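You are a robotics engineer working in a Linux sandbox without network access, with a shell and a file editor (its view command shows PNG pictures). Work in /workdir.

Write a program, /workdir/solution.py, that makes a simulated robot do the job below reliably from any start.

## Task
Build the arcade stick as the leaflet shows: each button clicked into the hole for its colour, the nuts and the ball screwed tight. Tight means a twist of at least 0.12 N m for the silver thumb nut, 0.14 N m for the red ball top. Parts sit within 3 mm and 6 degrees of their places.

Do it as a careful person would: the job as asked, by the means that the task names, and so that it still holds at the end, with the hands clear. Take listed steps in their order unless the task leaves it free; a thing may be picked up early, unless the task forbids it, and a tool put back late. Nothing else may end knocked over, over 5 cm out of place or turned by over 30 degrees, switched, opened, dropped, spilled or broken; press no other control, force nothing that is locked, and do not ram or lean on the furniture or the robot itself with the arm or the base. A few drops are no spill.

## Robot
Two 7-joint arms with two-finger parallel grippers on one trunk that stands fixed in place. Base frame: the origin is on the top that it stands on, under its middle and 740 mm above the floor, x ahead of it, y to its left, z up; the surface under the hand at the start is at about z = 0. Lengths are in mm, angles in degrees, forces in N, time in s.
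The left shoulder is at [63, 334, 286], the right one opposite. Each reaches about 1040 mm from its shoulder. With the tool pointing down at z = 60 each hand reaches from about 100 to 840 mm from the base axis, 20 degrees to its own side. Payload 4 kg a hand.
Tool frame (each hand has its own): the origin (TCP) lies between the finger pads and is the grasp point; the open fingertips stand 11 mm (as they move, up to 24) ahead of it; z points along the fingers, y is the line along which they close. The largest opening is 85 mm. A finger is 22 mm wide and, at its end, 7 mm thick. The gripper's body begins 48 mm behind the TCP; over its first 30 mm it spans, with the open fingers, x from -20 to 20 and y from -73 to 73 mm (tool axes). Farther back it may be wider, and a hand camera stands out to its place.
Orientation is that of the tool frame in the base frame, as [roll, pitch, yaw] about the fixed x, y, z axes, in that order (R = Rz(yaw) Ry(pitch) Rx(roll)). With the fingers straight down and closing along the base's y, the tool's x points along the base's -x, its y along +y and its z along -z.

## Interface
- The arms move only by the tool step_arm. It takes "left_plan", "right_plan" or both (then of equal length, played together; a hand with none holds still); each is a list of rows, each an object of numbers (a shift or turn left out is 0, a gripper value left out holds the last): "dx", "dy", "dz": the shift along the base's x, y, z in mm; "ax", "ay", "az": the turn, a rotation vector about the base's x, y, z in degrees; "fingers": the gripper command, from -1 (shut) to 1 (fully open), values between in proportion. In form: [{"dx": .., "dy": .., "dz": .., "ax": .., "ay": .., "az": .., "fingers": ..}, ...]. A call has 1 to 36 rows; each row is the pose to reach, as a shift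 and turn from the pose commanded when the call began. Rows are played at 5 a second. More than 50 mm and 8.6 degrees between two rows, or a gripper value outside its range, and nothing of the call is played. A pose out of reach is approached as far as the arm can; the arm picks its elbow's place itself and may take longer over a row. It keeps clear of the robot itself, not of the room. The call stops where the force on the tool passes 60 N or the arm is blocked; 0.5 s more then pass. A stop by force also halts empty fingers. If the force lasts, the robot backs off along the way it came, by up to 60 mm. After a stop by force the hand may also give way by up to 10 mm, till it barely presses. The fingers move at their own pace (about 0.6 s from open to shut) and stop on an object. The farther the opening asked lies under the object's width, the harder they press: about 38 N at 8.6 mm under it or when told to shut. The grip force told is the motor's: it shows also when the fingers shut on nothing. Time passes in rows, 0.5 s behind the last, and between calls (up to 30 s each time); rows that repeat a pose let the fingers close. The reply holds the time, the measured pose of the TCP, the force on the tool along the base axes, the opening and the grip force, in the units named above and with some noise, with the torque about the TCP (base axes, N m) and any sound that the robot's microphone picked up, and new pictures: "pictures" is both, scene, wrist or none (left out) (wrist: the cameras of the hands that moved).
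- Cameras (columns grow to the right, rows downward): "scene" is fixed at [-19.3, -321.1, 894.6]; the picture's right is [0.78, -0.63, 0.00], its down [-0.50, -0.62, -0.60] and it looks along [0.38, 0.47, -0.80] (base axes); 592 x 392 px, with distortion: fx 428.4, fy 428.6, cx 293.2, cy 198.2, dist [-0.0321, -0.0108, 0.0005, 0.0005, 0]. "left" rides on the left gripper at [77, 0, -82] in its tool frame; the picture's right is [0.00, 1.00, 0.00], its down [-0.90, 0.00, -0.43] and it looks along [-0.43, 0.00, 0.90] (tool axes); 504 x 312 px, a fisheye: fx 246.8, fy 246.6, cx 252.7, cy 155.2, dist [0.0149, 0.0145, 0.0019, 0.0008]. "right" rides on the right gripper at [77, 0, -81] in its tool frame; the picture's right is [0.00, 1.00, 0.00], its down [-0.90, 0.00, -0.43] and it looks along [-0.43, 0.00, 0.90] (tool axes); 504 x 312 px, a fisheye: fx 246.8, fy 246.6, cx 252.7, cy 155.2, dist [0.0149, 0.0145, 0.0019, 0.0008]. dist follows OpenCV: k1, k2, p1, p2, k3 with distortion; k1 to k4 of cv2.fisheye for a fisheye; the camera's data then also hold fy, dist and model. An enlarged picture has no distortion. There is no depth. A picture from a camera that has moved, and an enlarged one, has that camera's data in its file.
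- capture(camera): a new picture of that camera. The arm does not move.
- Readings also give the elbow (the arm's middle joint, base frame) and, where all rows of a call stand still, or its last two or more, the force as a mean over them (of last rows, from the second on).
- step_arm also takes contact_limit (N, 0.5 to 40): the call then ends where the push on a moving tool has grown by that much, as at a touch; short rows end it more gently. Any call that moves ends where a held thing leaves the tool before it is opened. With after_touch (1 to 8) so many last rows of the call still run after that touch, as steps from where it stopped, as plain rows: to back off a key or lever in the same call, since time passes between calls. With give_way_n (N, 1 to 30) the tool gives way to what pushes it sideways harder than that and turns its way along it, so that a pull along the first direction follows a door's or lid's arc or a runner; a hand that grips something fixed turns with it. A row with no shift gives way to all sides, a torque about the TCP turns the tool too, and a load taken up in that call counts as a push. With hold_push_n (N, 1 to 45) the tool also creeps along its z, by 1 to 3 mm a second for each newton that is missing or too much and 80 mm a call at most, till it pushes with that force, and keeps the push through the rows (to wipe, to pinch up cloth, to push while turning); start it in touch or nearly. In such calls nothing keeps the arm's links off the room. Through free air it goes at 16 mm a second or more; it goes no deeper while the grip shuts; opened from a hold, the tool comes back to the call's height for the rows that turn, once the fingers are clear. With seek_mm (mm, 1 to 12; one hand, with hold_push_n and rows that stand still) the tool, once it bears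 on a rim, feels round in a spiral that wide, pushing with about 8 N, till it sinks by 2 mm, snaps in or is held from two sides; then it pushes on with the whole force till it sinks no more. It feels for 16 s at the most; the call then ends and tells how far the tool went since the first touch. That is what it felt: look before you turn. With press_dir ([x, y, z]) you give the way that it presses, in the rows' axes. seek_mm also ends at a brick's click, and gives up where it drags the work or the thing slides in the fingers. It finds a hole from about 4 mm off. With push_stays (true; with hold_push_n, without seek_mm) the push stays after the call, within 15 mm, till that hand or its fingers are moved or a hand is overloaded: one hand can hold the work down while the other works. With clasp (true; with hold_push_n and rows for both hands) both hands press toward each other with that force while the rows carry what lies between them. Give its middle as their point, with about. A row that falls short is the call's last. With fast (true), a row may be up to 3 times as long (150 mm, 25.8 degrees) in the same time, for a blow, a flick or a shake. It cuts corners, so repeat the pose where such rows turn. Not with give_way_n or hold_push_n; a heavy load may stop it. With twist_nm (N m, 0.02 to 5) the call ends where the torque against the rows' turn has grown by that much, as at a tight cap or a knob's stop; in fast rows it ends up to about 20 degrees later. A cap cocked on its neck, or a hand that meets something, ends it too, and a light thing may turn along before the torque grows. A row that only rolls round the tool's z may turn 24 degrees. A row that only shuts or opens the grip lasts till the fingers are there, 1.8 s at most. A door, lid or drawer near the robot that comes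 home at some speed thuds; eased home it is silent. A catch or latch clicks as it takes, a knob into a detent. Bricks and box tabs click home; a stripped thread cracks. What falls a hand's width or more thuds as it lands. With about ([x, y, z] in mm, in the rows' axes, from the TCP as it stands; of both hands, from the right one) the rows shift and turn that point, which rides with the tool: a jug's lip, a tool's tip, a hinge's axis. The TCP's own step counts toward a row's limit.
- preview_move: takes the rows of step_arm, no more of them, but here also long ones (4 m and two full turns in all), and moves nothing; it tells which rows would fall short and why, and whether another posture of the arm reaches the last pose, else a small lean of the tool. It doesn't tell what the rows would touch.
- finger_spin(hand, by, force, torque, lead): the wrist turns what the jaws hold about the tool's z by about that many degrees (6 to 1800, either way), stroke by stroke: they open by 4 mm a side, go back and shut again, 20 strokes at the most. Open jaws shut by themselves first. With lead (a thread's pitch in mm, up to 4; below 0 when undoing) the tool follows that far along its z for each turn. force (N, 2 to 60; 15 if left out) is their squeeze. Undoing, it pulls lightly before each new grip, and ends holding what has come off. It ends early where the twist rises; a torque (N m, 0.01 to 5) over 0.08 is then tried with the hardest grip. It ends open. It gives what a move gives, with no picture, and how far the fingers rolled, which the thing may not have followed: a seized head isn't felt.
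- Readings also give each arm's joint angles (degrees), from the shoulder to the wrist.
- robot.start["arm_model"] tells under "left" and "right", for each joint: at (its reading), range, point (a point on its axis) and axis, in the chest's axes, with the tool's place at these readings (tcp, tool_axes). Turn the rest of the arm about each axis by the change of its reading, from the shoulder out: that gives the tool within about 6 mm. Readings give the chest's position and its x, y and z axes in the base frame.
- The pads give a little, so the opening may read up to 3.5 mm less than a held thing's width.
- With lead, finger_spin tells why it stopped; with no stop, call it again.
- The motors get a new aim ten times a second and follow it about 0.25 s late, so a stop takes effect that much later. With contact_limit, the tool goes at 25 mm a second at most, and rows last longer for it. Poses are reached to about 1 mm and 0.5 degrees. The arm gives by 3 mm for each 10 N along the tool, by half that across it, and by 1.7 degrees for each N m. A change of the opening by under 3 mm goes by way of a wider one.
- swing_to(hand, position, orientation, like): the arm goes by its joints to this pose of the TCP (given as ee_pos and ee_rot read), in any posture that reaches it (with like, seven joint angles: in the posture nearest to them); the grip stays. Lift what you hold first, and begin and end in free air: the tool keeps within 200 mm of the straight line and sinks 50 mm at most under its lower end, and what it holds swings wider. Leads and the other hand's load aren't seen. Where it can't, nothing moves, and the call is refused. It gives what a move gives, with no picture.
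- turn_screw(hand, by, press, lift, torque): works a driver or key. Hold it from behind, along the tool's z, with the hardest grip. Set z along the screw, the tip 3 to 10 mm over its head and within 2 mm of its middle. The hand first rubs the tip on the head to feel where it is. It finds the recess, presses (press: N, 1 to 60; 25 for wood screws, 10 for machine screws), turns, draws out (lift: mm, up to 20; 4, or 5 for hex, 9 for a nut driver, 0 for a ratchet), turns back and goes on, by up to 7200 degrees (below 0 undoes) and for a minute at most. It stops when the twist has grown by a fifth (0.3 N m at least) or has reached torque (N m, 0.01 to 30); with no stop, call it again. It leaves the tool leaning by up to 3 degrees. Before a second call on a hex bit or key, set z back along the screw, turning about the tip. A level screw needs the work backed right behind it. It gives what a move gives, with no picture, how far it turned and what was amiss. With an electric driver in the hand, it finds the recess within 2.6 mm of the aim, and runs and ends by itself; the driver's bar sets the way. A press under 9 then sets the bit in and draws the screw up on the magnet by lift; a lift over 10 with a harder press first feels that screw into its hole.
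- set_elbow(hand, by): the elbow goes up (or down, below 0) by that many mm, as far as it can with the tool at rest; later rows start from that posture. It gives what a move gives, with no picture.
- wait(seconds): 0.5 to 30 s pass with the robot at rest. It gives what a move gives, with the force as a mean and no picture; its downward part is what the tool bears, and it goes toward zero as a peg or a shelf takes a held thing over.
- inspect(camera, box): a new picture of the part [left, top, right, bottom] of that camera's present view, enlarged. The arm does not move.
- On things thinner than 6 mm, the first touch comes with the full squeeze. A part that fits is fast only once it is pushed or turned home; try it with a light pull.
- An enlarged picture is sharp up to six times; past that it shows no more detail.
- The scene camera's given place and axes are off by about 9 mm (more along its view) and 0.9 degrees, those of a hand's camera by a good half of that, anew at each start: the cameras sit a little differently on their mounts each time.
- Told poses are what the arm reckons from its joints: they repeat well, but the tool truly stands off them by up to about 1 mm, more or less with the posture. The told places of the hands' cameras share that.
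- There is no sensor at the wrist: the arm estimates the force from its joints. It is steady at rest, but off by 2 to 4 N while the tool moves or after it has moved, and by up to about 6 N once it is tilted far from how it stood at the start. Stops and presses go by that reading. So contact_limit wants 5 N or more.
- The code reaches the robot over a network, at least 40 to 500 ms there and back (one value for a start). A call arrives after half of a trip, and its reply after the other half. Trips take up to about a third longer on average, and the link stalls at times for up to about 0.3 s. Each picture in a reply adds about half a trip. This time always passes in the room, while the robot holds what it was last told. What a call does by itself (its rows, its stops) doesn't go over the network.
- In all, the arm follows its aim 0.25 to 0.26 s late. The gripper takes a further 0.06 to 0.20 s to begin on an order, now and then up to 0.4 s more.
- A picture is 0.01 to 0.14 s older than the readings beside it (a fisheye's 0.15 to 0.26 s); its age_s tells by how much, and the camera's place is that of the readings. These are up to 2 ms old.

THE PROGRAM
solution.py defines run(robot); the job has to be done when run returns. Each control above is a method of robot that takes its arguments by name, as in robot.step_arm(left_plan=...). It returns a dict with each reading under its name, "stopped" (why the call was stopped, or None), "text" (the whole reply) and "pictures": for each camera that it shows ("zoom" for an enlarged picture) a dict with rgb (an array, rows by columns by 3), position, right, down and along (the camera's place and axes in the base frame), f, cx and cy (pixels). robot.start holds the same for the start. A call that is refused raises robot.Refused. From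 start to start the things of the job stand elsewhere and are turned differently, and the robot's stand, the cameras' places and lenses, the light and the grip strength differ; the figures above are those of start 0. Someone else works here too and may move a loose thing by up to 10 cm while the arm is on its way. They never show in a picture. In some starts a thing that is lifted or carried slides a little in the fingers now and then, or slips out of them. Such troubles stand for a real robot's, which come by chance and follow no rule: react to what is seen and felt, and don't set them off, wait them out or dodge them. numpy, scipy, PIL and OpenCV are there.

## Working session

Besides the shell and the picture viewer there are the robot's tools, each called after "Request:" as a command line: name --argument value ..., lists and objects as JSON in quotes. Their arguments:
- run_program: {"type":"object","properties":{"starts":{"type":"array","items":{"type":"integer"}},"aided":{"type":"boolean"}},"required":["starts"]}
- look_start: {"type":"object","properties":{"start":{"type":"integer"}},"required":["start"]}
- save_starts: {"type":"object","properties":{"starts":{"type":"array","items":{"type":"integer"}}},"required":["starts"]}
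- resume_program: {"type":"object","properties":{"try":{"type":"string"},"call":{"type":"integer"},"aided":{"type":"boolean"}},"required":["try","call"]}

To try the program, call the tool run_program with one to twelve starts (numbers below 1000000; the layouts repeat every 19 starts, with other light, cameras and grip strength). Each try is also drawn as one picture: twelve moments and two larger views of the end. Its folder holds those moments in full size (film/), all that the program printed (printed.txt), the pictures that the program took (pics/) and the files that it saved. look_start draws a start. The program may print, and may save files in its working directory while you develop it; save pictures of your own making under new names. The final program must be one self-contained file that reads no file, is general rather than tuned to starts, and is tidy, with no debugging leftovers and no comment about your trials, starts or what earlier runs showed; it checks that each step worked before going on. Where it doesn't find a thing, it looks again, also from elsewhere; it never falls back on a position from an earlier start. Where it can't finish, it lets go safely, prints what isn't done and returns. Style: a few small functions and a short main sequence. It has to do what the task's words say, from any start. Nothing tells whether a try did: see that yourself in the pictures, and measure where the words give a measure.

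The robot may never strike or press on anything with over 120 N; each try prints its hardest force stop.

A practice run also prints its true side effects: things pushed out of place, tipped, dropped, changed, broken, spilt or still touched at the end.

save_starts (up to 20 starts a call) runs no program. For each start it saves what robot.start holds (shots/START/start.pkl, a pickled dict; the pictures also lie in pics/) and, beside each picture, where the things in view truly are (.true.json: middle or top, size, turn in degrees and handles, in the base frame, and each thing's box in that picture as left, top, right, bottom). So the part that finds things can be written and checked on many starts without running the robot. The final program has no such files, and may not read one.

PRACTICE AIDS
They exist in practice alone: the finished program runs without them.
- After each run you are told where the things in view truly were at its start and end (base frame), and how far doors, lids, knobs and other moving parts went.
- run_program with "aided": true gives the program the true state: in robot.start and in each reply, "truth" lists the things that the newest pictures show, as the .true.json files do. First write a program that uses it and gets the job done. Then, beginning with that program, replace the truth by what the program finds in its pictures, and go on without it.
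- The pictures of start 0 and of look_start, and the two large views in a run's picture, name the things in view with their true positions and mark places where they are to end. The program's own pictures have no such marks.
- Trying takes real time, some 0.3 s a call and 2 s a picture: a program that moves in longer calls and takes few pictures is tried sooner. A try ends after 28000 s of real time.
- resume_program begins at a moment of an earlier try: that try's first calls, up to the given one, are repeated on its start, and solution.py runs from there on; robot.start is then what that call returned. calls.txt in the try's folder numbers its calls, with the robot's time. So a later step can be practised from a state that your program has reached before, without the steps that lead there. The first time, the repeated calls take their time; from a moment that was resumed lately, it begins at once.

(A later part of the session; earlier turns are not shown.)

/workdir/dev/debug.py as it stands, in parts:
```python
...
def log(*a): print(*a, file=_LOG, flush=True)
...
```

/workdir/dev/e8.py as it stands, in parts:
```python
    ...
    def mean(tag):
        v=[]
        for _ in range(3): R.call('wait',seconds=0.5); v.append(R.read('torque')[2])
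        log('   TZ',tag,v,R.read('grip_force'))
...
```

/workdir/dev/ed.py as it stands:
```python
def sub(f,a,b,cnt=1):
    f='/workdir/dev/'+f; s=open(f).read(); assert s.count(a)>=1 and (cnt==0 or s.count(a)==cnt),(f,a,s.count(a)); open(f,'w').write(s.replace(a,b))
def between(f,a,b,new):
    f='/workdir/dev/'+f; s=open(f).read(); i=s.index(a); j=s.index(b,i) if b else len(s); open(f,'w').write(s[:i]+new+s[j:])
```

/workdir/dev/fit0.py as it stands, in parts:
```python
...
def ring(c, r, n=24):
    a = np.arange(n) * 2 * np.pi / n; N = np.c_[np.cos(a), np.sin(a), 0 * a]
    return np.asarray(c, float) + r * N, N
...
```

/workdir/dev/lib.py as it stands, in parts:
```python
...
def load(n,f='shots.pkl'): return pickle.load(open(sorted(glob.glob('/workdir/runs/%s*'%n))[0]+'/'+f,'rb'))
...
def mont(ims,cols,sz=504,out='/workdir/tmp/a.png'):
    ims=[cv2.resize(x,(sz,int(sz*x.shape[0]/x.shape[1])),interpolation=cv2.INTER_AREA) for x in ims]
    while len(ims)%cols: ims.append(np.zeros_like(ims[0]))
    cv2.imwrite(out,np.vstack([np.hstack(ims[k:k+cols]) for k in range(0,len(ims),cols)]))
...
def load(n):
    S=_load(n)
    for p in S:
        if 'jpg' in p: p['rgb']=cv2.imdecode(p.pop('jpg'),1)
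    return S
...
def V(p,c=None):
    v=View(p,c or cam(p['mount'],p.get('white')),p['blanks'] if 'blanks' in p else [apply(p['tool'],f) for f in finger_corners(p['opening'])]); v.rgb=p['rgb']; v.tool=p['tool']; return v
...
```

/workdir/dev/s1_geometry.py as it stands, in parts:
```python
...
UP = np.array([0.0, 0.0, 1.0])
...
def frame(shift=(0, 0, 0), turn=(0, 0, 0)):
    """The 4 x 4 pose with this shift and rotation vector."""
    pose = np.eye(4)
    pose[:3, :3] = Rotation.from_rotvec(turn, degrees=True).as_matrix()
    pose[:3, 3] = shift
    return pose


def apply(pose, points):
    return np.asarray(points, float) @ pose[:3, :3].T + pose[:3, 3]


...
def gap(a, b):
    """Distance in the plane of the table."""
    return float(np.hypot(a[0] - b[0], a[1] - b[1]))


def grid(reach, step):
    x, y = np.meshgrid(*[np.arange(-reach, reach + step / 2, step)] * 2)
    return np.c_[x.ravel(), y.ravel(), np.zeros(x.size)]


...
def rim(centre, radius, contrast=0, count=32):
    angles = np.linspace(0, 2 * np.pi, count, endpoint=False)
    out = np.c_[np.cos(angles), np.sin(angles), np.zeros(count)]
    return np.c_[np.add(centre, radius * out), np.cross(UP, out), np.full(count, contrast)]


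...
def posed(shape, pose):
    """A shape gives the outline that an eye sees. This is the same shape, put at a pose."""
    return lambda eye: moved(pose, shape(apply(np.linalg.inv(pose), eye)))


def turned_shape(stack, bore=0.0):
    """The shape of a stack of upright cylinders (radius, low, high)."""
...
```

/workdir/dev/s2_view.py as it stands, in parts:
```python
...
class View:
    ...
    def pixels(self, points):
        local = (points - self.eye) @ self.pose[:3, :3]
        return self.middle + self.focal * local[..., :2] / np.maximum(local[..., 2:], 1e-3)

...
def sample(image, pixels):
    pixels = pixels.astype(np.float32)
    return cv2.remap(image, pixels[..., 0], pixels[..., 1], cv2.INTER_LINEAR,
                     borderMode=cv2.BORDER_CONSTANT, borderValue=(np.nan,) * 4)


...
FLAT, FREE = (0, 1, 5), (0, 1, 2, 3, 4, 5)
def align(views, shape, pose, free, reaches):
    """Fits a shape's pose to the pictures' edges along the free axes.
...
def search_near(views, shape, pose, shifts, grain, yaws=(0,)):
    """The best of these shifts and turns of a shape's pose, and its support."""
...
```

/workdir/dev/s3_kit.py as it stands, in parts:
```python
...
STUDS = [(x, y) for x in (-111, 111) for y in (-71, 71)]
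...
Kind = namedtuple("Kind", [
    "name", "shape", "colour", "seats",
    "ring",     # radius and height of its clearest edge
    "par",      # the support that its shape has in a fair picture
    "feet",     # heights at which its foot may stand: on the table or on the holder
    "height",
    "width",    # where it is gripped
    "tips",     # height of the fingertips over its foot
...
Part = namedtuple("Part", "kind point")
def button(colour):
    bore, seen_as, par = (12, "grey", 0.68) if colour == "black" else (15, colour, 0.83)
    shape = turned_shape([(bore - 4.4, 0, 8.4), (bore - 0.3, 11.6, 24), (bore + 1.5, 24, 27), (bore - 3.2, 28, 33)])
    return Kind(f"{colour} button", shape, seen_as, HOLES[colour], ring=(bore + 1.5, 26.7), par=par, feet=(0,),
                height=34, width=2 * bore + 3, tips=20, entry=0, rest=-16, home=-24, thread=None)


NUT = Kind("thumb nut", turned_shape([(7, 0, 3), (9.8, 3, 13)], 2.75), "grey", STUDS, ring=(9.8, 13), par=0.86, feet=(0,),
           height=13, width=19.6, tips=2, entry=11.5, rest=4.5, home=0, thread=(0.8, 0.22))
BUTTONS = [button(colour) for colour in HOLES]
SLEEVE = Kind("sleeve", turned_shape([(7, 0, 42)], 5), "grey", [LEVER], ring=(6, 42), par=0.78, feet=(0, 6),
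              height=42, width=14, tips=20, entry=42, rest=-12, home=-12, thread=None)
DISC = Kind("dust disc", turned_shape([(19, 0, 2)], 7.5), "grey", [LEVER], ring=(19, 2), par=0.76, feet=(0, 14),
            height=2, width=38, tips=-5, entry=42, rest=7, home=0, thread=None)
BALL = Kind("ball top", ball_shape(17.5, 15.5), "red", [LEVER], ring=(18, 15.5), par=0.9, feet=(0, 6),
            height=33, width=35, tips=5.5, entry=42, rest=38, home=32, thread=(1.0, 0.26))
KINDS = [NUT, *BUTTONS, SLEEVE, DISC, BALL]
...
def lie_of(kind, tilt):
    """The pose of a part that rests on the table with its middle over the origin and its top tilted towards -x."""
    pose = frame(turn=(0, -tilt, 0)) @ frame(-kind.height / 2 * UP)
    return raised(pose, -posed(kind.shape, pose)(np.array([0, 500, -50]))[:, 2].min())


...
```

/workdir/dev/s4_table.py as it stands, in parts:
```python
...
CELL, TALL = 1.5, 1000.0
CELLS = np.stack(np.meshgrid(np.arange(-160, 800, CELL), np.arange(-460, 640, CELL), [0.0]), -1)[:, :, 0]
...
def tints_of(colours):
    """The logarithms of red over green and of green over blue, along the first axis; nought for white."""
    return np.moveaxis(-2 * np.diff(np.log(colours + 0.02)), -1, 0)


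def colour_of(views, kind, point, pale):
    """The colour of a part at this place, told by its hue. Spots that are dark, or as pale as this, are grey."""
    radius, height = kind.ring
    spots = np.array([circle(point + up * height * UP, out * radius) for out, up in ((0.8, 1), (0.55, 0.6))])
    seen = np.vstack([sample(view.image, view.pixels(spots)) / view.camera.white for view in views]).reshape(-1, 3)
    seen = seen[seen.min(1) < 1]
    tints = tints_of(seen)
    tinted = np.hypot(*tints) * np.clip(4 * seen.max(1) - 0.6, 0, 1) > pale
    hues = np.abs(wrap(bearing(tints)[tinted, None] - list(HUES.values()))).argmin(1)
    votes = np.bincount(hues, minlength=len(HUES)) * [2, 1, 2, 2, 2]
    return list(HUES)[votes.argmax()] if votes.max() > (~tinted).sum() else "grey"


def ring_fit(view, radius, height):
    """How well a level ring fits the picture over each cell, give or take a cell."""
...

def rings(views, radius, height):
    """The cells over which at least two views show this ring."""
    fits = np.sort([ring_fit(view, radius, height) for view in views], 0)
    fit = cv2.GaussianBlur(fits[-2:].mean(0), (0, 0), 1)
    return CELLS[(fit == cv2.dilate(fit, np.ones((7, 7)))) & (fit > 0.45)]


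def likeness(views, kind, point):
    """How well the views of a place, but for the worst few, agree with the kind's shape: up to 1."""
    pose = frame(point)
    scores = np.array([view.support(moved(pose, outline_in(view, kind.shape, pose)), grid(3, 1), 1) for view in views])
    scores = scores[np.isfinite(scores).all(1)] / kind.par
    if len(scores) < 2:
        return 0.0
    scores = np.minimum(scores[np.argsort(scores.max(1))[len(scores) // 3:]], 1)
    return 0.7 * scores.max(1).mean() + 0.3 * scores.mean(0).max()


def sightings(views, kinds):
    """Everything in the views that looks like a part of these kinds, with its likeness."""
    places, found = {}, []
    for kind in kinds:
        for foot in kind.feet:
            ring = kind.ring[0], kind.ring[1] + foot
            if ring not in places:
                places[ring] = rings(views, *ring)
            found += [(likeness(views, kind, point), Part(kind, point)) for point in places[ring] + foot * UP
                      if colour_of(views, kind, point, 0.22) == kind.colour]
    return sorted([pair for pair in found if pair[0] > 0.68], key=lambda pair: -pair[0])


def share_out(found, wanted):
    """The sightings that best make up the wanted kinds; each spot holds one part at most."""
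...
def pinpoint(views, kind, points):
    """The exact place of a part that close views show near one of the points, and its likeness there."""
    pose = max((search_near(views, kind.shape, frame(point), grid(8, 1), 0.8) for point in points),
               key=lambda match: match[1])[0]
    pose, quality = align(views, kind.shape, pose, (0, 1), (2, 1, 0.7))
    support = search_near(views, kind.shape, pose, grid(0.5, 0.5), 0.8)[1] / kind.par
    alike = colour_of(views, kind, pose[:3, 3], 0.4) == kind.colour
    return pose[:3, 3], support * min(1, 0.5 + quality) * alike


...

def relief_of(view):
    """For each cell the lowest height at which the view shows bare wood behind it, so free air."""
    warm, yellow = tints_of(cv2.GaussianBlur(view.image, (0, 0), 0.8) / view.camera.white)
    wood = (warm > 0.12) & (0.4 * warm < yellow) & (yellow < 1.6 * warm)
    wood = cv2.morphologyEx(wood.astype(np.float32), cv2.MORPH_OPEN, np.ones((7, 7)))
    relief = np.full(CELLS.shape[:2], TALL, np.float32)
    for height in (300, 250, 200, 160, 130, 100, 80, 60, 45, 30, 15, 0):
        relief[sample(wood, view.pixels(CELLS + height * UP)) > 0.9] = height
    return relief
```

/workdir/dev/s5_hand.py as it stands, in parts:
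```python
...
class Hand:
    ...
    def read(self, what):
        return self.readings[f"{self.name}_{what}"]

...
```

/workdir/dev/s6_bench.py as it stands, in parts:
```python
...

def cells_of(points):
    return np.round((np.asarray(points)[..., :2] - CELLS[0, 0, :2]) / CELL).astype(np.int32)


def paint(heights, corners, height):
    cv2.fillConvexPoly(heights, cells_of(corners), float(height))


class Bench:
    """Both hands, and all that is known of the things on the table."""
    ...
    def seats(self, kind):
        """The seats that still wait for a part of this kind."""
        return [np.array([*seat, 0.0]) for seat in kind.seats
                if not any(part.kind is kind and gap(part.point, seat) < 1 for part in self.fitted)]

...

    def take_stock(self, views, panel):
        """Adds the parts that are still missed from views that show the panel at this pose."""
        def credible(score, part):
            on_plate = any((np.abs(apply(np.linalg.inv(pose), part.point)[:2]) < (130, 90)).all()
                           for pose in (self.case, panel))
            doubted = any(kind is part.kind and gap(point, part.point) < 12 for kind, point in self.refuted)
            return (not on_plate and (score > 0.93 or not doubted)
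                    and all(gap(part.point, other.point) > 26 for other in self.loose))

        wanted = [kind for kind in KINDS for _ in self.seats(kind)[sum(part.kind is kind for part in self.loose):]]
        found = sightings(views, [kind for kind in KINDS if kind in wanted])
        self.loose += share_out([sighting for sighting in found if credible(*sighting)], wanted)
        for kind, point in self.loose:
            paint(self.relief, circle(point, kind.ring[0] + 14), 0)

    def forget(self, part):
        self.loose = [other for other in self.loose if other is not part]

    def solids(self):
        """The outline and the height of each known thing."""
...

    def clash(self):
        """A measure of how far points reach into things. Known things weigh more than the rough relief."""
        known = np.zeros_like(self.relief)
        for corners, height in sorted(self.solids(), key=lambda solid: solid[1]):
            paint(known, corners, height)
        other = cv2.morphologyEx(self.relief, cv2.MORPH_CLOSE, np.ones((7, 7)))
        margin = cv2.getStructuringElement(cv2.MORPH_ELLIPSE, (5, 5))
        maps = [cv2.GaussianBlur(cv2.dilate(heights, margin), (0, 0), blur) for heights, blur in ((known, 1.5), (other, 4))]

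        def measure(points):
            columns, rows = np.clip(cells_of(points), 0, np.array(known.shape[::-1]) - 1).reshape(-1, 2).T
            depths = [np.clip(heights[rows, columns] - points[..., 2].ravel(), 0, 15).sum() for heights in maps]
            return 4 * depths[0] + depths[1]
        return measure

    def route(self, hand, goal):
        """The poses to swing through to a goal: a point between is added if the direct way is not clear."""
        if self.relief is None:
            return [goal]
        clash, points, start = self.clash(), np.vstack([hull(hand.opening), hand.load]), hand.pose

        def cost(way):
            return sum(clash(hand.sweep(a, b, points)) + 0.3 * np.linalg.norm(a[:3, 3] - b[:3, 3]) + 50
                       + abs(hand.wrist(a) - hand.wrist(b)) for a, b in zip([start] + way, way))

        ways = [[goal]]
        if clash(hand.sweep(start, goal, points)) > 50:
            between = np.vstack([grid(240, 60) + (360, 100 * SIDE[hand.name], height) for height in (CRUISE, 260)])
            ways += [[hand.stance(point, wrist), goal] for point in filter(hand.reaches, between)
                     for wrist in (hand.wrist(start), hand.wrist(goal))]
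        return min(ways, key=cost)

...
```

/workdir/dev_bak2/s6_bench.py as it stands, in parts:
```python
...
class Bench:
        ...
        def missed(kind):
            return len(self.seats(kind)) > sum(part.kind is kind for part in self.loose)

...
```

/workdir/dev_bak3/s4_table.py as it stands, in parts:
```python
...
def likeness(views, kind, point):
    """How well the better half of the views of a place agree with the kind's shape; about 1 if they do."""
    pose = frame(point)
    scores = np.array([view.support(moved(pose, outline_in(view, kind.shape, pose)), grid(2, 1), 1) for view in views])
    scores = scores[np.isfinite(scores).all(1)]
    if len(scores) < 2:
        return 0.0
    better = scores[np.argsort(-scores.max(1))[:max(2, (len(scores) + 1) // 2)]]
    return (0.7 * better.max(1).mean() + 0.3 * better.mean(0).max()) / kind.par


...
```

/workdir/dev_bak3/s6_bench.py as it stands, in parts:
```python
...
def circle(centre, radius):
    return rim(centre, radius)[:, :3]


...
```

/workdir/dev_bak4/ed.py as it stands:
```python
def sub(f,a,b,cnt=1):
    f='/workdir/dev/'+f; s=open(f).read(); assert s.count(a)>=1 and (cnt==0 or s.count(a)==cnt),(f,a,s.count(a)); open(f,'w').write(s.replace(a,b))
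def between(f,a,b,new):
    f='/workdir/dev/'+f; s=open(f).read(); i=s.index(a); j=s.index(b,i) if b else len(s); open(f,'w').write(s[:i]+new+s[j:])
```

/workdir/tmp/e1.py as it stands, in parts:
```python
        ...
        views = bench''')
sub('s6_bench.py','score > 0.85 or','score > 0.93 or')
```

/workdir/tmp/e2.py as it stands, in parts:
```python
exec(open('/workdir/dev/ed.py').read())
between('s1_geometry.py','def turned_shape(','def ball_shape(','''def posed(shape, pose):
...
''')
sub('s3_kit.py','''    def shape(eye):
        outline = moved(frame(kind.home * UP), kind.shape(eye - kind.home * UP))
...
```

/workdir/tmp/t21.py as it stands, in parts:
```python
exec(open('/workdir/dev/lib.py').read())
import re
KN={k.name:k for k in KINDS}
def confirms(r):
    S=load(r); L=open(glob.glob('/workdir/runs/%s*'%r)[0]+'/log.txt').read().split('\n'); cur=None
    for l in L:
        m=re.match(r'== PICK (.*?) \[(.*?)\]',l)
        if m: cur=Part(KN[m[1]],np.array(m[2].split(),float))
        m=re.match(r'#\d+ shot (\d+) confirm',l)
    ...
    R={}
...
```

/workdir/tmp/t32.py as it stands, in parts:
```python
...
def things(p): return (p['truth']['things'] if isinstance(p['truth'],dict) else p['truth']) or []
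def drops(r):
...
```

```bash
cd /workdir; cat > tmp/e3.py <<'E'
exec(open('/workdir/dev/ed.py').read())
sub('s4_table.py','grid(3, 1), 1) for view','grid(2, 1), 1) for view')
sub('s3_kit.py','''    "height",
''','''    "tilts",    # the tilts at which it may come to rest after a fall
    "height",
''')
sub('s3_kit.py','''par=par, feet=(0,),
                height=34,''','''par=par, feet=(0,),
                tilts=(80, 180), height=34,''')
sub('s3_kit.py','''NUT = Kind("thumb nut", turned_shape([(7, 0, 3), (9.8, 3, 13)], 2.75), "grey", STUDS, ring=(9.8, 13), par=0.86, feet=(0,),
           height=13, width=19.6, tips=2, entry=11.5, rest=4.5, home=0, thread=(0.8, 0.22))''','''NUT = Kind("thumb nut", turned_shape([(7, 0, 3), (9.8, 3, 13)], 2.75), "grey", STUDS, ring=(9.8, 13), par=0.86,
           feet=(0,), tilts=(44, 90, 180), height=13, width=19.6, tips=2, entry=11.5, rest=4.5, home=0,
           thread=(0.8, 0.22))''')
sub('s3_kit.py','              height=42,','              tilts=(90,), height=42,')
sub('s3_kit.py','            height=2,','            tilts=(), height=2,')
sub('s3_kit.py','            height=33,','            tilts=(), height=33,')
sub('s4_table.py','''def colour_of(views, kind, point, pale):
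    """The colour of a part at this place,''','''def colour_of(views, kind, pose, pale):
    """The colour of a part at this pose,''')
sub('s4_table.py','np.array([circle(point + up * height * UP, out * radius) for out, up in ((0.8, 1), (0.55, 0.6))])','apply(pose, [circle(up * height * UP, out * radius) for out, up in ((0.8, 1), (0.55, 0.6))])')
sub('s4_table.py','colour_of(views, kind, point, 0.22)','colour_of(views, kind, frame(point), 0.22)')
sub('s4_table.py','colour_of(views, kind, pose[:3, 3], 0.4)','colour_of(views, kind, pose, 0.4)')
between('s4_table.py','def relief_of(',None,'''def find_lie(views, kind, point):
    """How a part of this kind would best rest near a point to fit the views: its likeness, tilt and pose."""
    lies = []
    for tilt in (0, *kind.tilts):
        shape, yaws = posed(kind.shape, lie_of(kind, tilt)), range(0, 360, 12 if tilt % 180 else 360)
        place = search_near(views, shape, frame(point), grid(16, 2), 1.5, yaws)[0]
        place = align(views, shape, place, FLAT, (2, 1, 0.7))[0]
        support = search_near(views, shape, place, grid(0.5, 0.5), 0.8)[1] / kind.par
        pose = place @ lie_of(kind, tilt)
        lies.append((support * (colour_of(views, kind, pose, 0.3) == kind.colour), tilt, pose))
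    return max(lies, key=lambda lie: lie[0])


def wood_behind(view, heights):
    """For each height and cell, whether the view shows bare wood behind it: 1 or 0, or NaN out of sight."""
    warm, yellow = tints_of(cv2.GaussianBlur(view.image, (0, 0), 0.8) / view.camera.white)
    wood = (warm > 0.12) & (0.4 * warm < yellow) & (yellow < 1.6 * warm)
    wood = cv2.morphologyEx(wood.astype(np.float32), cv2.MORPH_OPEN, np.ones((7, 7))) + 0 * warm
    return np.array([sample(wood, view.pixels(CELLS + height * UP)) for height in heights])


def relief_of(view):
    """For each cell the lowest height at which the view shows free air."""
    heights = np.float32([0, 15, 30, 45, 60, 80, 100, 130, 160, 200, 250, 300])
    return np.where(wood_behind(view, heights) > 0.9, heights[:, None, None], TALL).min(0)
''')
sub('s6_bench.py','''    def clash(self):
        """A measure of how far points reach into things. Known things weigh more than the rough relief."""
        known = np.zeros_like(self.relief)
        for corners, height in sorted(self.solids(), key=lambda solid: solid[1]):
            paint(known, corners, height)
        other =''','''    def known(self):
        """For each cell the height of the known things."""
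        heights = np.zeros_like(self.relief)
        for corners, height in sorted(self.solids(), key=lambda solid: solid[1]):
            paint(heights, corners, height)
        return heights

    def strays(self, views):
        """The places where the views show a thing that was not there before."""
        wood = np.vstack([wood_behind(view, [7]) for view in views])
        taken = ((wood < 0.5).sum(0) > 1) & ~(wood > 0.5).any(0) & (self.relief <= 15)
        taken &= cv2.dilate(self.known(), np.ones((5, 5))) == 0
        count, blobs = cv2.connectedComponents(cv2.morphologyEx(np.uint8(taken), cv2.MORPH_OPEN, np.ones((6, 6))))
        return [CELLS[blobs == blob].mean(0) for blob in range(1, count)]

    def clash(self):
        """A measure of how far points reach into things. Known things weigh more than the rough relief."""
        known = self.known()
        other =''')
E
python3 tmp/e3.py
cat > tmp/t36.py <<'E'
__name__='x'; exec(open('/workdir/tmp/t32.py').read())
def bench_of(r):
    L=open(glob.glob('/workdir/runs/%s*'%r)[0]+'/log.txt').read(); b=Bench.__new__(Bench)
    a=np.array(re.search(r'align check_panel\S* \[(.*?)\]',L)[1].split(),float); b.case=b.panel=frame(a[:3],a[3:])
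    b.loose=[Part(next(k for k in KINDS if k.name[:3]==n),np.array(eval(p),float)) for n,p in re.findall(r'(\w+)\((.*?)\)',re.search(r'STOCK \d+(.*)',L)[1])]
    b.fitted=[]; b.hands=[SimpleNamespace(shoulder=np.array([60,s*330,286.])) for s in (1,-1)]; b.relief=np.load(glob.glob('/workdir/runs/%s*'%r)[0]+'/relief.npy').astype(np.float32); return b
if sys.argv[1:]:
  for r in sys.argv[1:]:
    b=bench_of(r)
    for d in drops(r):
        b.loose=[p for p in b.loose if gap(p.point,d.point)>3]
        if d.kind in (DISC,BALL): continue
        t0=time.time(); far=[V(p) for p in d.far]; S=b.strays(far); out=[]
        for s in S:
            sc,tilt,pose=find_lie(far,d.kind,s); c=apply(pose,d.kind.height/2*UP)
            out.append((sc,'%s(%d,%d)%.2f/%d'%('*' if d.t and gap(c,d.t0['centre'])<8 else '',*s[:2],sc,tilt)))
        txt=''
        if d.t:
            near=[V(p) for p in d.near]; s=min(S+[np.array([0,0,0.])],key=lambda s:gap(s,d.t['centre'])); e0=gap(s,d.t['centre'])
            if e0>25: s=np.array([*d.t['centre'][:2],0])+5
            sc,tilt,pose=find_lie(near,d.kind,s*(1,1,0)); txt='T%d e0 %d NEAR %.2f/%d e%.1f'%(d.t['tilt'],e0,sc,tilt,gap(apply(pose,d.kind.height/2*UP),d.t['centre']))
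        print(r[-2:],d.kind.name[:6],txt,'|',len(S),' '.join(o for _,o in sorted(out)[::-1][:3]),'%.0fs'%(time.time()-t0),flush=True)
E
(OMP_NUM_THREADS=1 python3 tmp/t36.py 023_start57 023_start68 > tmp/o1 2>&1 &  OMP_NUM_THREADS=1 python3 tmp/t36.py 023_start61 023_start69 > tmp/o2 2>&1; wait); cat tmp/o1 tmp/o2 | cut -c1-170
```

```text
57 thumb  T0 e0 2 NEAR 1.06/0 e1.3 | 15 (399,137)1.02/0 *(434,63)0.98/0 (395,71)0.59/90 12s
57 thumb  T0 e0 1 NEAR 1.03/0 e0.5 | 4 *(446,414)1.00/0 (404,223)0.51/90 (404,368)0.50/90 4s
57 thumb  T0 e0 2 NEAR 1.03/0 e1.6 | 7 *(430,176)0.77/0 (438,65)0.70/0 (361,252)0.16/180 6s
57 thumb  T0 e0 1 NEAR 0.98/0 e1.7 | 7 (431,176)0.92/0 *(442,250)0.89/0 (437,67)0.89/44 7s
57 sleeve T0 e0 13 NEAR 1.11/0 e1.3 | 10 *(247,-97)0.85/0 (134,-32)0.53/90 (176,98)0.50/90 6s
57 black   | 9 (418,67)1.06/80 (444,414)0.58/80 (429,178)0.57/0 6s
57 red bu T80 e0 1 NEAR 0.93/80 e1.3 | 10 *(218,-73)0.80/80 (52,-17)0.00/0 (50,48)0.00/0 7s
57 yellow T178 e0 4 NEAR 0.95/180 e1.9 | 4 *(188,-59)0.86/180 (215,-69)0.00/0 (102,-25)0.00/0 4s
57 green  T0 e0 0 NEAR 1.10/0 e1.5 | 12 *(409,4)1.01/0 (361,-122)0.74/0 (336,-145)0.42/80 7s
57 blue b T80 e0 1 NEAR 0.88/80 e2.2 | 8 *(-60,252)0.89/80 (91,-34)0.00/0 (59,50)0.00/0 5s
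57 black   | 8 (420,69)0.92/80 (479,119)0.82/80 (428,178)0.60/0 4s
68 thumb  T0 e0 3 NEAR 1.05/0 e0.4 | 11 *(493,134)1.06/0 (447,183)0.67/90 (445,138)0.64/90 8s
68 thumb  T0 e0 1 NEAR 1.05/0 e0.3 | 10 (494,125)0.79/0 *(459,248)0.79/0 (399,218)0.64/90 8s
68 thumb  T180 e0 1 NEAR 0.92/0 e0.2 | 9 (458,248)1.00/0 *(518,112)0.95/0 (445,129)0.66/90 6s
68 thumb  T0 e0 8 NEAR 1.02/0 e0.5 | 18 *(626,-145)1.10/0 (503,112)0.93/0 (545,103)0.68/90 12s
68 sleeve T0 e0 44 NEAR 0.93/0 e2.3 | 11 (234,-322)0.59/90 (542,-36)0.55/90 (345,-72)0.48/90 4s
68 red bu T80 e0 22 NEAR 0.34/80 e15.5 | 15 (236,-116)0.41/80 (533,-297)0.00/0 (477,-294)0.00/0 9s
68 yellow T178 e0 8 NEAR 1.00/180 e0.2 | 10 *(166,-57)0.89/180 (30,-103)0.00/0 (229,140)0.00/0 6s
68 green  T90 e0 6 NEAR 0.77/80 e1.6 | 19 *(478,-70)0.76/80 (214,-136)0.67/0 (236,-119)0.23/0 11s
68 black   | 12 (540,57)0.63/80 (491,127)0.60/0 (518,111)0.51/0 7s
61 thumb  T0 e0 0 NEAR 1.06/0 e1.4 | 6 *(508,261)0.92/0 (416,140)0.61/90 (415,107)0.51/90 5s
61 thumb  T0 e0 5 NEAR 0.98/0 e0.5 | 13 *(449,241)1.01/0 (508,261)1.01/0 (443,168)0.55/90 11s
61 thumb  T0 e0 1 NEAR 0.98/0 e1.2 | 14 *(202,10)0.95/0 *(181,4)0.53/180 (136,32)0.43/90 11s
61 thumb  T0 e0 2 NEAR 1.03/0 e1.0 | 6 (451,248)1.01/0 (508,262)0.96/0 *(502,183)0.93/0 5s
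61 sleeve T0 e0 41 NEAR 0.42/0 e21.9 | 20 (341,-120)0.48/90 (254,10)0.48/90 (418,119)0.45/90 7s
61 black   | 11 (458,190)1.03/80 (442,36)0.96/0 (451,249)0.73/0 7s
61 red bu T178 e0 45 NEAR 1.01/180 e1.3 | 17 (377,-132)0.64/180 (96,-14)0.00/0 (416,65)0.00/0 10s
61 yellow T131 e0 5 NEAR 0.42/180 e5.3 | 3 *(543,-86)0.58/0 (451,-241)0.00/0 (442,11)0.00/0 2s
61 green  T80 e0 44 NEAR 0.90/80 e1.1 | 15 (136,37)0.58/0 (542,-90)0.00/0 (421,97)0.00/0 9s
61 blue b T80 e0 52 NEAR 0.82/80 e1.9 | 10 (285,-112)0.68/180 (310,-136)0.55/0 (343,-117)0.36/80 6s
61 black   | 12 (181,253)0.69/180 (229,202)0.55/80 (307,283)0.45/80 7s
69 thumb  T0 e0 29 NEAR 1.04/0 e0.6 | 10 (441,120)0.70/90 (544,182)0.56/90 (542,34)0.54/44 7s
69 thumb  T0 e0 26 NEAR 1.06/0 e0.9 | 11 (460,169)0.62/90 (425,129)0.59/90 (487,39)0.58/44 8s
69 thumb  T180 e0 3 NEAR 0.92/0 e1.9 | 6 (506,279)1.08/0 *(535,297)0.99/0 (517,129)0.93/0 5s
69 thumb  T0 e0 4 NEAR 1.07/0 e0.3 | 17 *(621,-85)1.07/0 (542,15)0.79/90 (470,88)0.63/44 12s
69 sleeve T0 e0 3 NEAR 1.16/0 e1.2 | 11 *(511,176)1.08/0 (472,261)0.60/90 (456,150)0.59/90 4s
69 black   | 16 (491,79)1.12/0 (490,39)0.77/180 (529,169)0.74/180 10s
69 yellow T80 e0 30 NEAR 1.04/80 e1.0 | 14 (535,-114)0.00/0 (466,-184)0.00/0 (440,-212)0.00/0 8s
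69 green  T80 e0 80 NEAR 0.91/80 e0.7 | 8 (69,1)0.00/0 (52,248)0.00/0 (5,251)0.00/0 5s
69 blue b T178 e0 58 NEAR 1.08/180 e0.4 | 16 (621,-81)0.00/0 (590,-125)0.00/0 (543,28)0.00/0 9s
69 black   | 10 (516,78)0.57/180 (534,202)0.56/80 (543,-34)0.38/80 5s
```

```bash
cd /workdir; cat > tmp/t37.py <<'E'
import sys; A=sys.argv[1:]; sys.argv=sys.argv[:1]; exec(open('/workdir/tmp/t36.py').read())
ims=[]
for r,idx in (('023_start69',(0,6,7)),('023_start61',(6,8,9))):
    b=bench_of(r)
    for n,d in enumerate(drops(r)):
        b.loose=[p for p in b.loose if gap(p.point,d.point)>3]
        if n not in idx: continue
        far=[V(p) for p in d.far]; wood = np.vstack([wood_behind(view, [7]) for view in far])
        top=np.nan_to_num(sample(far[0].image,far[0].pixels(CELLS+7*UP)))[:,:,::-1]; top=np.ascontiguousarray((top*255).astype(np.uint8))
        t0=((wood < 0.5).sum(0) > 1) & ~(wood > 0.5).any(0)
        for m,col in ((t0,(255,0,255)),(b.relief>15,(255,255,0))):
            cv2.drawContours(top,cv2.findContours(np.uint8(m),cv2.RETR_LIST,cv2.CHAIN_APPROX_NONE)[0],-1,col,1)
        for s in b.strays(far): cv2.circle(top,tuple(cells_of(s).tolist()),2,(0,255,0),-1)
        c=cells_of(np.array(d.t['centre'])); cv2.circle(top,tuple(c.tolist()),2,(0,0,255),-1); c=cells_of(d.point)
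        ims.append(cv2.copyMakeBorder(top,150,150,150,150,0)[c[1]+20:c[1]+280,c[0]+20:c[0]+280][::-1])
mont(ims,3,500)
E
python3 tmp/t37.py
```

```text
(no output)
```

View /workdir/tmp/a.png

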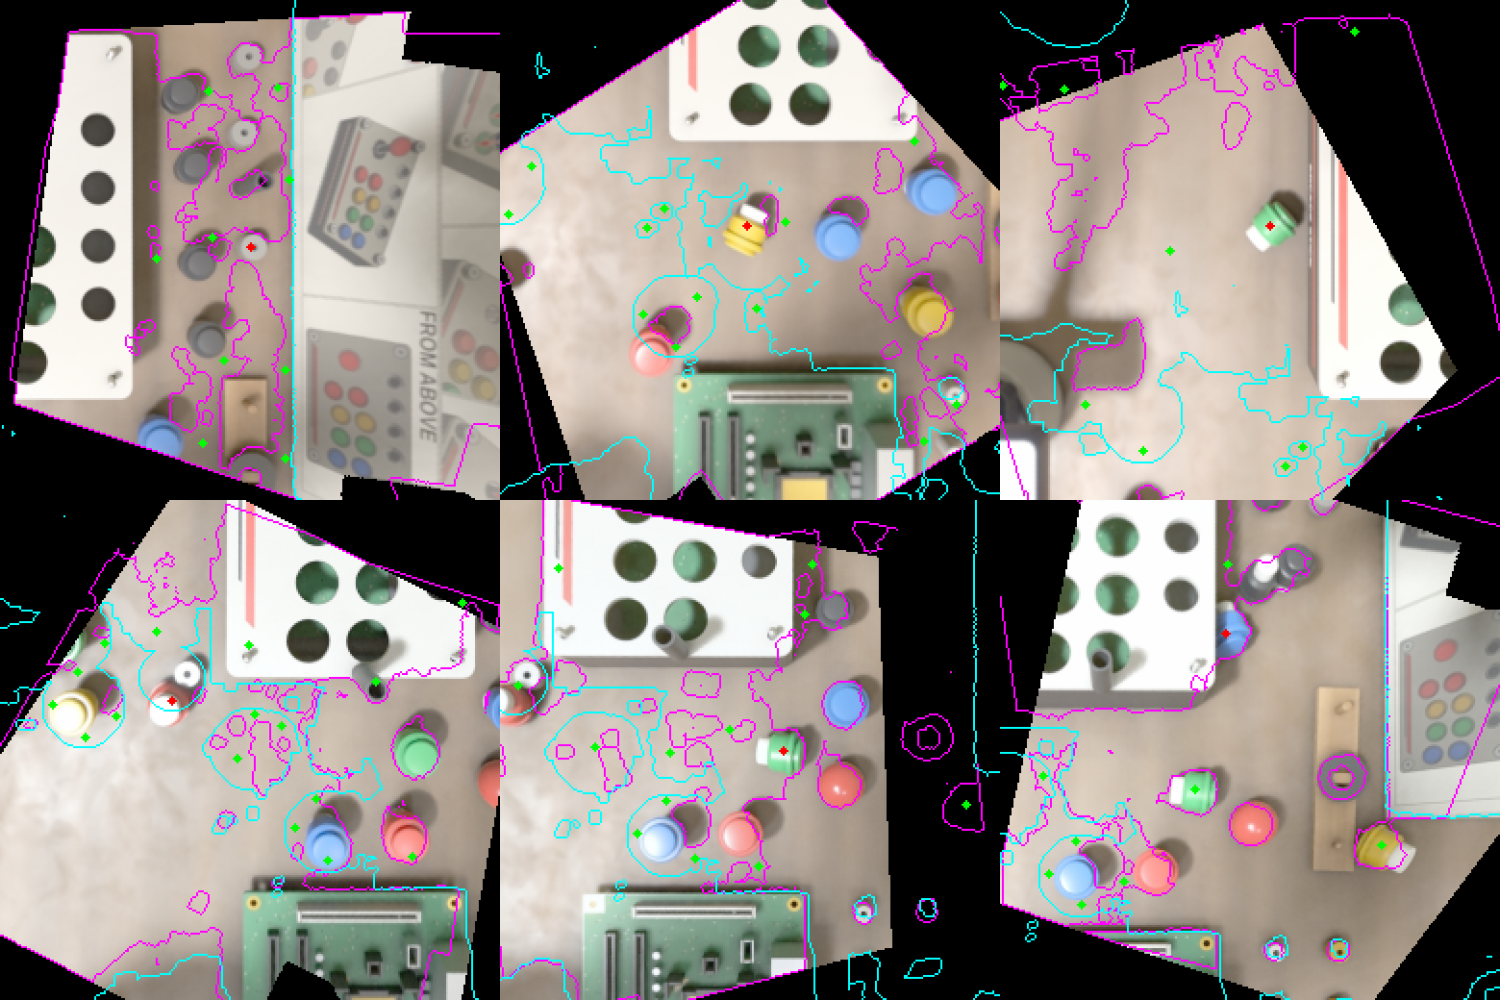

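```bash
cd /workdir; cat > tmp/t38.py <<'E'
import sys; A=sys.argv[1:]; sys.argv=sys.argv[:1]; exec(open('/workdir/tmp/t36.py').read())
def peaks(views,radius,height):
    fits = np.sort([ring_fit(view, radius, height) for view in views], 0)
    fit = cv2.GaussianBlur(fits[-2:].mean(0), (0, 0), 1); m=(fit == cv2.dilate(fit, np.ones((11,11)))) & (fit > 0.15)
    o=np.argsort(-fit[m]); return CELLS[m][o],fit[m][o]
for r in A:
    b=bench_of(r)
    for d in drops(r):
        b.loose=[p for p in b.loose if gap(p.point,d.point)>3]
        if d.kind in (DISC,BALL) or not d.t or d.t['tilt']<5: continue
        far=[V(p) for p in d.far]; K=b.known(); out=[]
        for rad,h in ((d.kind.width/2,d.kind.width/2-2),(d.kind.width/2-1.5,d.kind.width/2-2),(d.kind.width/2,d.kind.width/3)):
            P,F=peaks(far,rad,h); c=cells_of(P); ok=K[c[:,1],c[:,0]]==0; P,F=P[ok],F[ok]
            i=next((i for i,p in enumerate(P) if gap(p,d.t0['centre'])<12),None)
            out.append('rank %s f%.2f e%d'%(i,F[i],gap(P[i],d.t0['centre'])) if i is not None else 'none')
        print(r[-2:],d.kind.name[:6],d.t['tilt'],' | '.join(out),'f20 %.2f'%F[20])
E
python3 tmp/t38.py 023_start57 023_start61 023_start68 023_start69
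```

```text
57 red bu 80 rank 2 f0.61 e2 | rank 8 f0.44 e0 | rank 2 f0.60 e1 f20 0.29
57 yellow 178 rank 0 f0.80 e4 | rank 0 f0.80 e5 | rank 0 f0.81 e5 f20 0.27
57 blue b 80 rank 2 f0.62 e11 | none | rank 2 f0.62 e7 f20 0.25
61 red bu 178 rank 2 f0.61 e2 | rank 2 f0.57 e3 | rank 2 f0.60 e4 f20 0.29
61 yellow 131 rank 0 f0.69 e0 | rank 0 f0.65 e4 | rank 0 f0.70 e0 f20 0.29
61 green  80 rank 3 f0.54 e2 | rank 9 f0.45 e1 | rank 4 f0.53 e2 f20 0.31
61 blue b 80 rank 1 f0.62 e6 | rank 1 f0.60 e6 | rank 2 f0.64 e5 f20 0.32
68 thumb  180 rank 2 f0.89 e0 | rank 0 f0.89 e0 | rank 2 f0.89 e1 f20 0.36
68 red bu 80 rank 7 f0.44 e2 | rank 11 f0.46 e1 | rank 7 f0.44 e1 f20 0.37
68 yellow 178 rank 1 f0.60 e2 | rank 2 f0.61 e2 | rank 1 f0.60 e4 f20 0.28
68 green  90 rank 3 f0.51 e4 | rank 2 f0.52 e4 | rank 4 f0.49 e5 f20 0.34
69 thumb  180 rank 2 f0.91 e1 | rank 1 f0.87 e1 | rank 2 f0.91 e1 f20 0.44
69 yellow 80 rank 4 f0.52 e9 | rank 2 f0.57 e6 | rank 4 f0.52 e8 f20 0.33
69 green  80 rank 1 f0.51 e3 | rank 2 f0.46 e6 | rank 1 f0.50 e1 f20 0.25
69 blue b 178 rank 2 f0.50 e1 | rank 4 f0.55 e1 | rank 2 f0.51 e1 f20 0.36
```

```bash
cd /workdir; cat > tmp/t39.py <<'E'
import sys; A=sys.argv[1:]; sys.argv=sys.argv[:1]; exec(open('/workdir/tmp/t36.py').read()); exec(open('/workdir/tmp/t21.py').read().split("if __name__")[0].split('\n',1)[1])
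def sc(views,point):
    o=[]
    for tilt in (0,180):
        shape=posed(NUT.shape,lie_of(NUT,tilt))
        place = search_near(views, shape, frame(point), grid(8, 1), 1)[0]
        place,q = align(views, shape, place, FLAT, (2, 1, 0.7))
        o+=[search_near(views, shape, place, grid(0.5, 0.5), 0.8)[1], q]
        if tilt==0: p0=place
    o.append(search_near(views,lambda eye: rim(13*UP,7),p0,grid(1.5,.5),0.5)[1])
    o.append(search_near(views,lambda eye: rim(13*UP,7),p0,grid(1.5,.5),0.8)[1])
    return np.array(o)
for r in ('023_start57','023_start61','023_start68','023_start69'):
    for d in drops(r):
        if d.kind is NUT: print(r[-2:],d.t['tilt'],sc([V(p) for p in d.near],np.array([*d.t['centre'][:2],0])))
U=[]
for r in ('022_start57','022_start61','022_start66','022_start67','022_start68','022_start71','022_start72','022_start73','022_start74','022_start75'):
    for cur,p in confirms(r):
        if cur.kind is NUT:
            s=sc([V(p)],cur.point); t=min(things(p),key=lambda t:gap(t['centre'],cur.point))
            if t['tilt']: print('confirm',t['tilt'],s)
            elif s[0]>0.6: U.append(s)
print(np.min(U,0),np.max(U,0))
E
python3 tmp/t39.py
```

```text
57 0 [0.92 0.65 0.49 0.4  0.14 0.3 ]
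57 0 [0.89 0.48 0.47 0.45 0.22 0.28]
57 0 [0.88 0.71 0.46 0.37 0.23 0.29]
57 0 [0.86 0.67 0.45 0.42 0.18 0.26]
61 0 [0.91 0.73 0.45 0.23 0.12 0.28]
61 0 [0.86 0.51 0.44 0.3  0.24 0.35]
61 0 [0.84 0.62 0.43 0.23 0.12 0.24]
61 0 [0.91 0.58 0.46 0.32 0.12 0.28]
68 0 [0.91 0.69 0.46 0.36 0.15 0.27]
68 0 [0.9  0.67 0.47 0.36 0.17 0.27]
68 180 [0.77 0.45 0.68 0.6  0.43 0.57]
68 0 [0.88 0.66 0.47 0.38 0.14 0.3 ]
69 0 [0.89 0.66 0.48 0.33 0.14 0.27]
69 0 [0.92 0.72 0.45 0.39 0.13 0.21]
69 180 [0.8  0.51 0.72 0.66 0.48 0.58]
69 0 [0.88 0.73 0.48 0.31 0.15 0.29]
confirm 180 [0.75 0.77 0.7  0.84 0.6  0.65]
[0.84 0.69 0.29 0.31 0.05 0.17] [0.97 0.85 0.54 0.5  0.31 0.41]
```

```bash
cd /workdir; python3 - <<'E'
import pickle
s=pickle.load(open('shots/0/start.pkl','rb')); print(s['arm_model']['left']['range'])
E
cat > tmp/e4.py <<'E'
exec(open('/workdir/dev/ed.py').read())
# back to the plain relief
between('s4_table.py','def find_lie(',None,'''def find_lie(views, kind, point):
    """How a part of this kind rests near a point, going by the views: its likeness, its tilt and its pose."""
    lies = []
    for tilt in (0, *kind.tilts):
        shape, yaws = posed(kind.shape, lie_of(kind, tilt)), range(0, 360, 12 if tilt % 180 else 360)
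        place = search_near(views, shape, frame(point), grid(16, 2), 1.5, yaws)[0]
        place = align(views, shape, place, FLAT, (2, 1, 0.7))[0]
        support = search_near(views, shape, place, grid(0.5, 0.5), 0.8)[1] / kind.par
        pose = place @ lie_of(kind, tilt)
        lies.append((support * (colour_of(views, kind, pose, 0.3) == kind.colour), tilt, pose))
    return max(lies, key=lambda lie: lie[0] * (1.25 if lie[1] == 180 else 1))    # undersides have fainter edges


def relief_of(view):
    """For each cell the lowest height at which the view shows bare wood behind it, so free air."""
    warm, yellow = tints_of(cv2.GaussianBlur(view.image, (0, 0), 0.8) / view.camera.white)
    wood = (warm > 0.12) & (0.4 * warm < yellow) & (yellow < 1.6 * warm)
    wood = cv2.morphologyEx(wood.astype(np.float32), cv2.MORPH_OPEN, np.ones((7, 7)))
    relief = np.full(CELLS.shape[:2], TALL, np.float32)
    for height in (300, 250, 200, 160, 130, 100, 80, 60, 45, 30, 15, 0):
        relief[sample(wood, view.pixels(CELLS + height * UP)) > 0.9] = height
    return relief
''')
between('s4_table.py','def rings(','def likeness(','''def rings(views, radius, height, least=0.45):
    """The cells over which at least two views show this ring, the clearest first."""
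    fits = np.sort([ring_fit(view, radius, height) for view in views], 0)
    fit = cv2.GaussianBlur(fits[-2:].mean(0), (0, 0), 1)
    peaks = (fit == cv2.dilate(fit, np.ones((7, 7)))) & (fit > least)
    return CELLS[peaks][np.argsort(-fit[peaks])]


''')
between('s6_bench.py','    def known(self):','    def route(','''    def clash(self):
        """A measure of how far points reach into things. Known things weigh more than the rough relief."""
        known = np.zeros_like(self.relief)
        for corners, height in sorted(self.solids(), key=lambda solid: solid[1]):
            paint(known, corners, height)
        other = cv2.morphologyEx(self.relief, cv2.MORPH_CLOSE, np.ones((7, 7)))
        margin = cv2.getStructuringElement(cv2.MORPH_ELLIPSE, (5, 5))
        maps = [cv2.GaussianBlur(cv2.dilate(heights, margin), (0, 0), blur) for heights, blur in ((known, 1.5), (other, 4))]

        def measure(points):
            columns, rows = np.clip(cells_of(points), 0, np.array(known.shape[::-1]) - 1).reshape(-1, 2).T
            depths = [np.clip(heights[rows, columns] - points[..., 2].ravel(), 0, 15).sum() for heights in maps]
            return 4 * depths[0] + depths[1]
        return measure

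''')
between('s6_bench.py','    def take_stock(','    def forget(','''    def missed(self):
        """The kind of each part that is still needed and whose place is not known."""
        return [kind for kind in KINDS for _ in self.seats(kind)[sum(part.kind is kind for part in self.loose):]]

    def is_vacant(self, point, room):
        """Whether a point is off the case, and this far from the known parts."""
        return not on_plate(self.case, point) and all(gap(point, part.point) > room for part in self.loose)

    def take_stock(self, views, panel):
        """Adds the upright parts that are still missed from views that show the panel at this pose."""
        def credible(score, part):
            doubted = any(kind is part.kind and gap(point, part.point) < 12 for kind, point in self.refuted)
            return self.is_vacant(part.point, 26) and not on_plate(panel, part.point) and (score > 0.93 or not doubted)

        wanted = self.missed()
        found = sightings(views, [kind for kind in KINDS if kind in wanted])
        self.loose += share_out([sighting for sighting in found if credible(*sighting)], wanted)
        for kind, point in self.loose:
            paint(self.relief, circle(point, kind.ring[0] + 14), 0)

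    def strays(self, views, kind):
        """The places where the views show what may be a fallen part of this kind, the likeliest first."""
        points, lies = [], []
        for point in rings(views, kind.width / 2, kind.width / 2 - 2, 0.25):
            if len(points) < 6 * len(views) and self.is_vacant(point, 15) and all(gap(point, p) > 14 for p in points):
                points.append(point)
                score, _, pose = find_lie(views, kind, point)
                lies.append((score, apply(pose, kind.height / 2 * UP) * (1, 1, 0)))
        return [point for score, point in sorted(lies, key=lambda lie: -lie[0]) if score > 0.6 and self.is_vacant(point, 15)]

''')
sub('s6_bench.py','def cells_of(','''def on_plate(pose, point):
    return (np.abs(apply(np.linalg.inv(pose), point)[:2]) < (130, 90)).all()


def cells_of(''')
E
python3 tmp/e4.py
cat > tmp/t40.py <<'E'
import sys; A=sys.argv[1:]; sys.argv=sys.argv[:1]; exec(open('/workdir/tmp/t36.py').read())
_fl=find_lie; REC=[]
def find_lie(v,k,p):
    r=_fl(v,k,p); REC.append((r[0],r[1],apply(r[2],k.height/2*UP))); return r
for r in A:
    b=bench_of(r)
    for d in drops(r):
        b.loose=[p for p in b.loose if gap(p.point,d.point)>3]
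        if d.kind in (DISC,BALL): continue
        t0=time.time(); far=[V(p) for p in d.far]; REC.clear(); S=b.strays(far,d.kind); t1=time.time()-t0; out=[]
        for s in S[:4]:
            sc,tilt,c=next(x for x in REC if gap(x[2],s)<.01); out.append('%s(%d,%d)%.2f/%d'%('*' if d.t and gap(c,d.t0['centre'])<8 else '',*s[:2],sc,tilt))
        txt=''
        near=[V(p) for p in d.near]
        if d.t:
            sc,tilt,pose=_fl(near,d.kind,np.array([*d.t['centre'][:2],0])+(5,5,0)); txt='T%d NEAR %.2f/%d'%(d.t['tilt'],sc,tilt)
            g=_fl(near,d.kind,np.array([*d.t['centre'][:2],0])+(-28,25,0)); txt+=' ghost %.2f/%d'%g[:2]
        print(r[-2:],d.kind.name[:6],txt,'|',len(S),' '.join(out),'%.0fs'%t1,flush=True)
        if d.t: b.loose.append(Part(d.kind,np.array([*d.t['centre'][:2],0])))
E
(OMP_NUM_THREADS=1 python3 tmp/t40.py 023_start57 023_start68 > tmp/o1 2>&1 &  OMP_NUM_THREADS=1 python3 tmp/t40.py 023_start61 023_start69 > tmp/o2 2>&1; wait); cat tmp/o1 tmp/o2 | cut -c1-170
```

```text
[[-175.0, 175.0], [-126.0, 126.0], [-175.0, 175.0], [2.0, 145.0], [-175.0, 175.0], [-117.0, 117.0], [-175.0, 175.0]]
57 thumb  T0 NEAR 1.07/0 ghost 0.37/90 | 1 *(437,65)0.98/0 11s
57 thumb  T0 NEAR 1.03/0 ghost 0.00/0 | 5 *(444,411)1.00/0 *(444,411)1.00/0 (400,386)0.74/90 (352,386)0.74/90 11s
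57 thumb  T0 NEAR 1.02/0 ghost 0.34/180 | 1 *(426,177)0.77/0 11s
57 thumb  T0 NEAR 1.03/0 ghost 0.14/90 | 1 *(440,248)0.90/0 13s
57 sleeve T0 NEAR 1.11/0 ghost 0.55/90 | 2 *(253,-85)0.83/0 *(253,-84)0.79/0 6s
57 black   | 1 (409,67)1.07/80 9s
57 red bu T80 NEAR 0.93/80 ghost 0.00/0 | 2 *(219,-72)0.80/80 *(219,-72)0.80/80 9s
57 yellow T178 NEAR 0.95/180 ghost 0.00/0 | 1 *(190,-62)0.86/180 10s
57 green  T0 NEAR 1.10/0 ghost 0.00/0 | 2 *(408,3)1.01/0 *(408,3)1.01/0 10s
57 blue b T80 NEAR 0.87/80 ghost 0.15/80 | 1 *(-64,247)0.74/80 10s
57 black   | 2 (408,68)0.93/80 (473,117)0.83/80 9s
68 thumb  T0 NEAR 1.05/0 ghost 0.50/44 | 1 *(491,133)1.06/0 10s
68 thumb  T0 NEAR 1.05/0 ghost 0.00/0 | 3 *(459,250)0.79/0 (479,122)0.62/90 (444,192)0.61/90 11s
68 thumb  T180 NEAR 0.79/180 ghost 0.97/0 | 2 *(517,112)0.82/180 (443,192)0.64/90 11s
68 thumb  T0 NEAR 1.02/0 ghost 0.13/44 | 4 *(624,-136)1.10/0 (461,-171)0.76/180 (461,-171)0.76/180 (461,-217)0.61/180 11s
68 sleeve T0 NEAR 0.93/0 ghost 0.00/0 | 2 *(442,-131)0.77/0 (528,-304)0.60/90 5s
68 red bu T80 NEAR 0.99/80 ghost 0.00/0 | 2 *(257,-109)0.81/80 *(257,-109)0.81/80 9s
68 yellow T178 NEAR 1.00/180 ghost 0.00/0 | 2 *(174,-56)0.89/180 *(174,-56)0.88/180 10s
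68 green  T90 NEAR 0.77/80 ghost 0.00/0 | 2 *(481,-75)0.78/80 *(481,-75)0.77/80 10s
68 black   | 1 (543,49)0.63/80 10s
61 thumb  T0 NEAR 1.05/0 ghost 0.20/90 | 2 *(505,259)0.92/0 (553,265)0.60/90 11s
61 thumb  T0 NEAR 1.00/0 ghost 0.00/0 | 5 *(450,247)1.03/0 *(450,247)1.02/0 *(448,242)0.80/44 (555,294)0.68/90 11s
61 thumb  T0 NEAR 0.98/0 ghost 0.23/90 | 1 *(202,10)0.96/0 11s
61 thumb  T0 NEAR 1.06/0 ghost 0.68/0 | 4 *(500,180)0.94/0 (439,90)0.67/90 (554,266)0.61/90 (554,265)0.61/90 13s
61 sleeve T0 NEAR 0.42/0 ghost 0.42/90 | 0  5s
61 black   | 1 (458,188)1.03/80 9s
61 red bu T178 NEAR 1.01/180 ghost 0.26/80 | 1 *(190,-11)0.78/180 9s
61 yellow T131 NEAR 0.43/180 ghost 0.00/0 | 0  9s
61 green  T80 NEAR 0.90/80 ghost 0.00/0 | 1 *(397,-48)0.76/80 9s
61 blue b T80 NEAR 0.82/80 ghost 0.00/0 | 0  9s
61 black   | 1 (179,251)0.69/180 9s
69 thumb  T0 NEAR 1.04/0 ghost 0.44/90 | 2 *(514,129)1.03/0 (716,42)0.60/44 11s
69 thumb  T0 NEAR 1.06/0 ghost 0.25/90 | 2 (532,296)0.79/180 (555,264)0.61/90 11s
69 thumb  T180 NEAR 0.84/180 ghost 0.25/90 | 3 *(532,296)0.81/180 (555,265)0.63/90 (555,267)0.60/90 11s
69 thumb  T0 NEAR 1.04/0 ghost 0.55/44 | 4 *(626,-84)1.07/0 (543,-34)0.69/90 (556,63)0.66/90 (527,-265)0.62/90 11s
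69 sleeve T0 NEAR 1.17/0 ghost 0.53/90 | 5 *(508,175)1.08/0 *(508,175)1.08/0 (563,270)0.71/0 (563,271)0.71/0 5s
69 black   | 1 (533,200)0.64/80 9s
69 yellow T80 NEAR 1.04/80 ghost 0.23/80 | 2 *(303,-45)1.01/80 *(303,-45)1.01/80 9s
69 green  T80 NEAR 0.91/80 ghost 0.00/0 | 1 *(214,141)0.74/80 9s
69 blue b T178 NEAR 1.08/180 ghost 0.20/80 | 0  9s
69 black   | 4 (532,179)1.13/180 (527,59)0.84/80 (710,-18)0.69/80 (316,-28)0.63/180 9s
```

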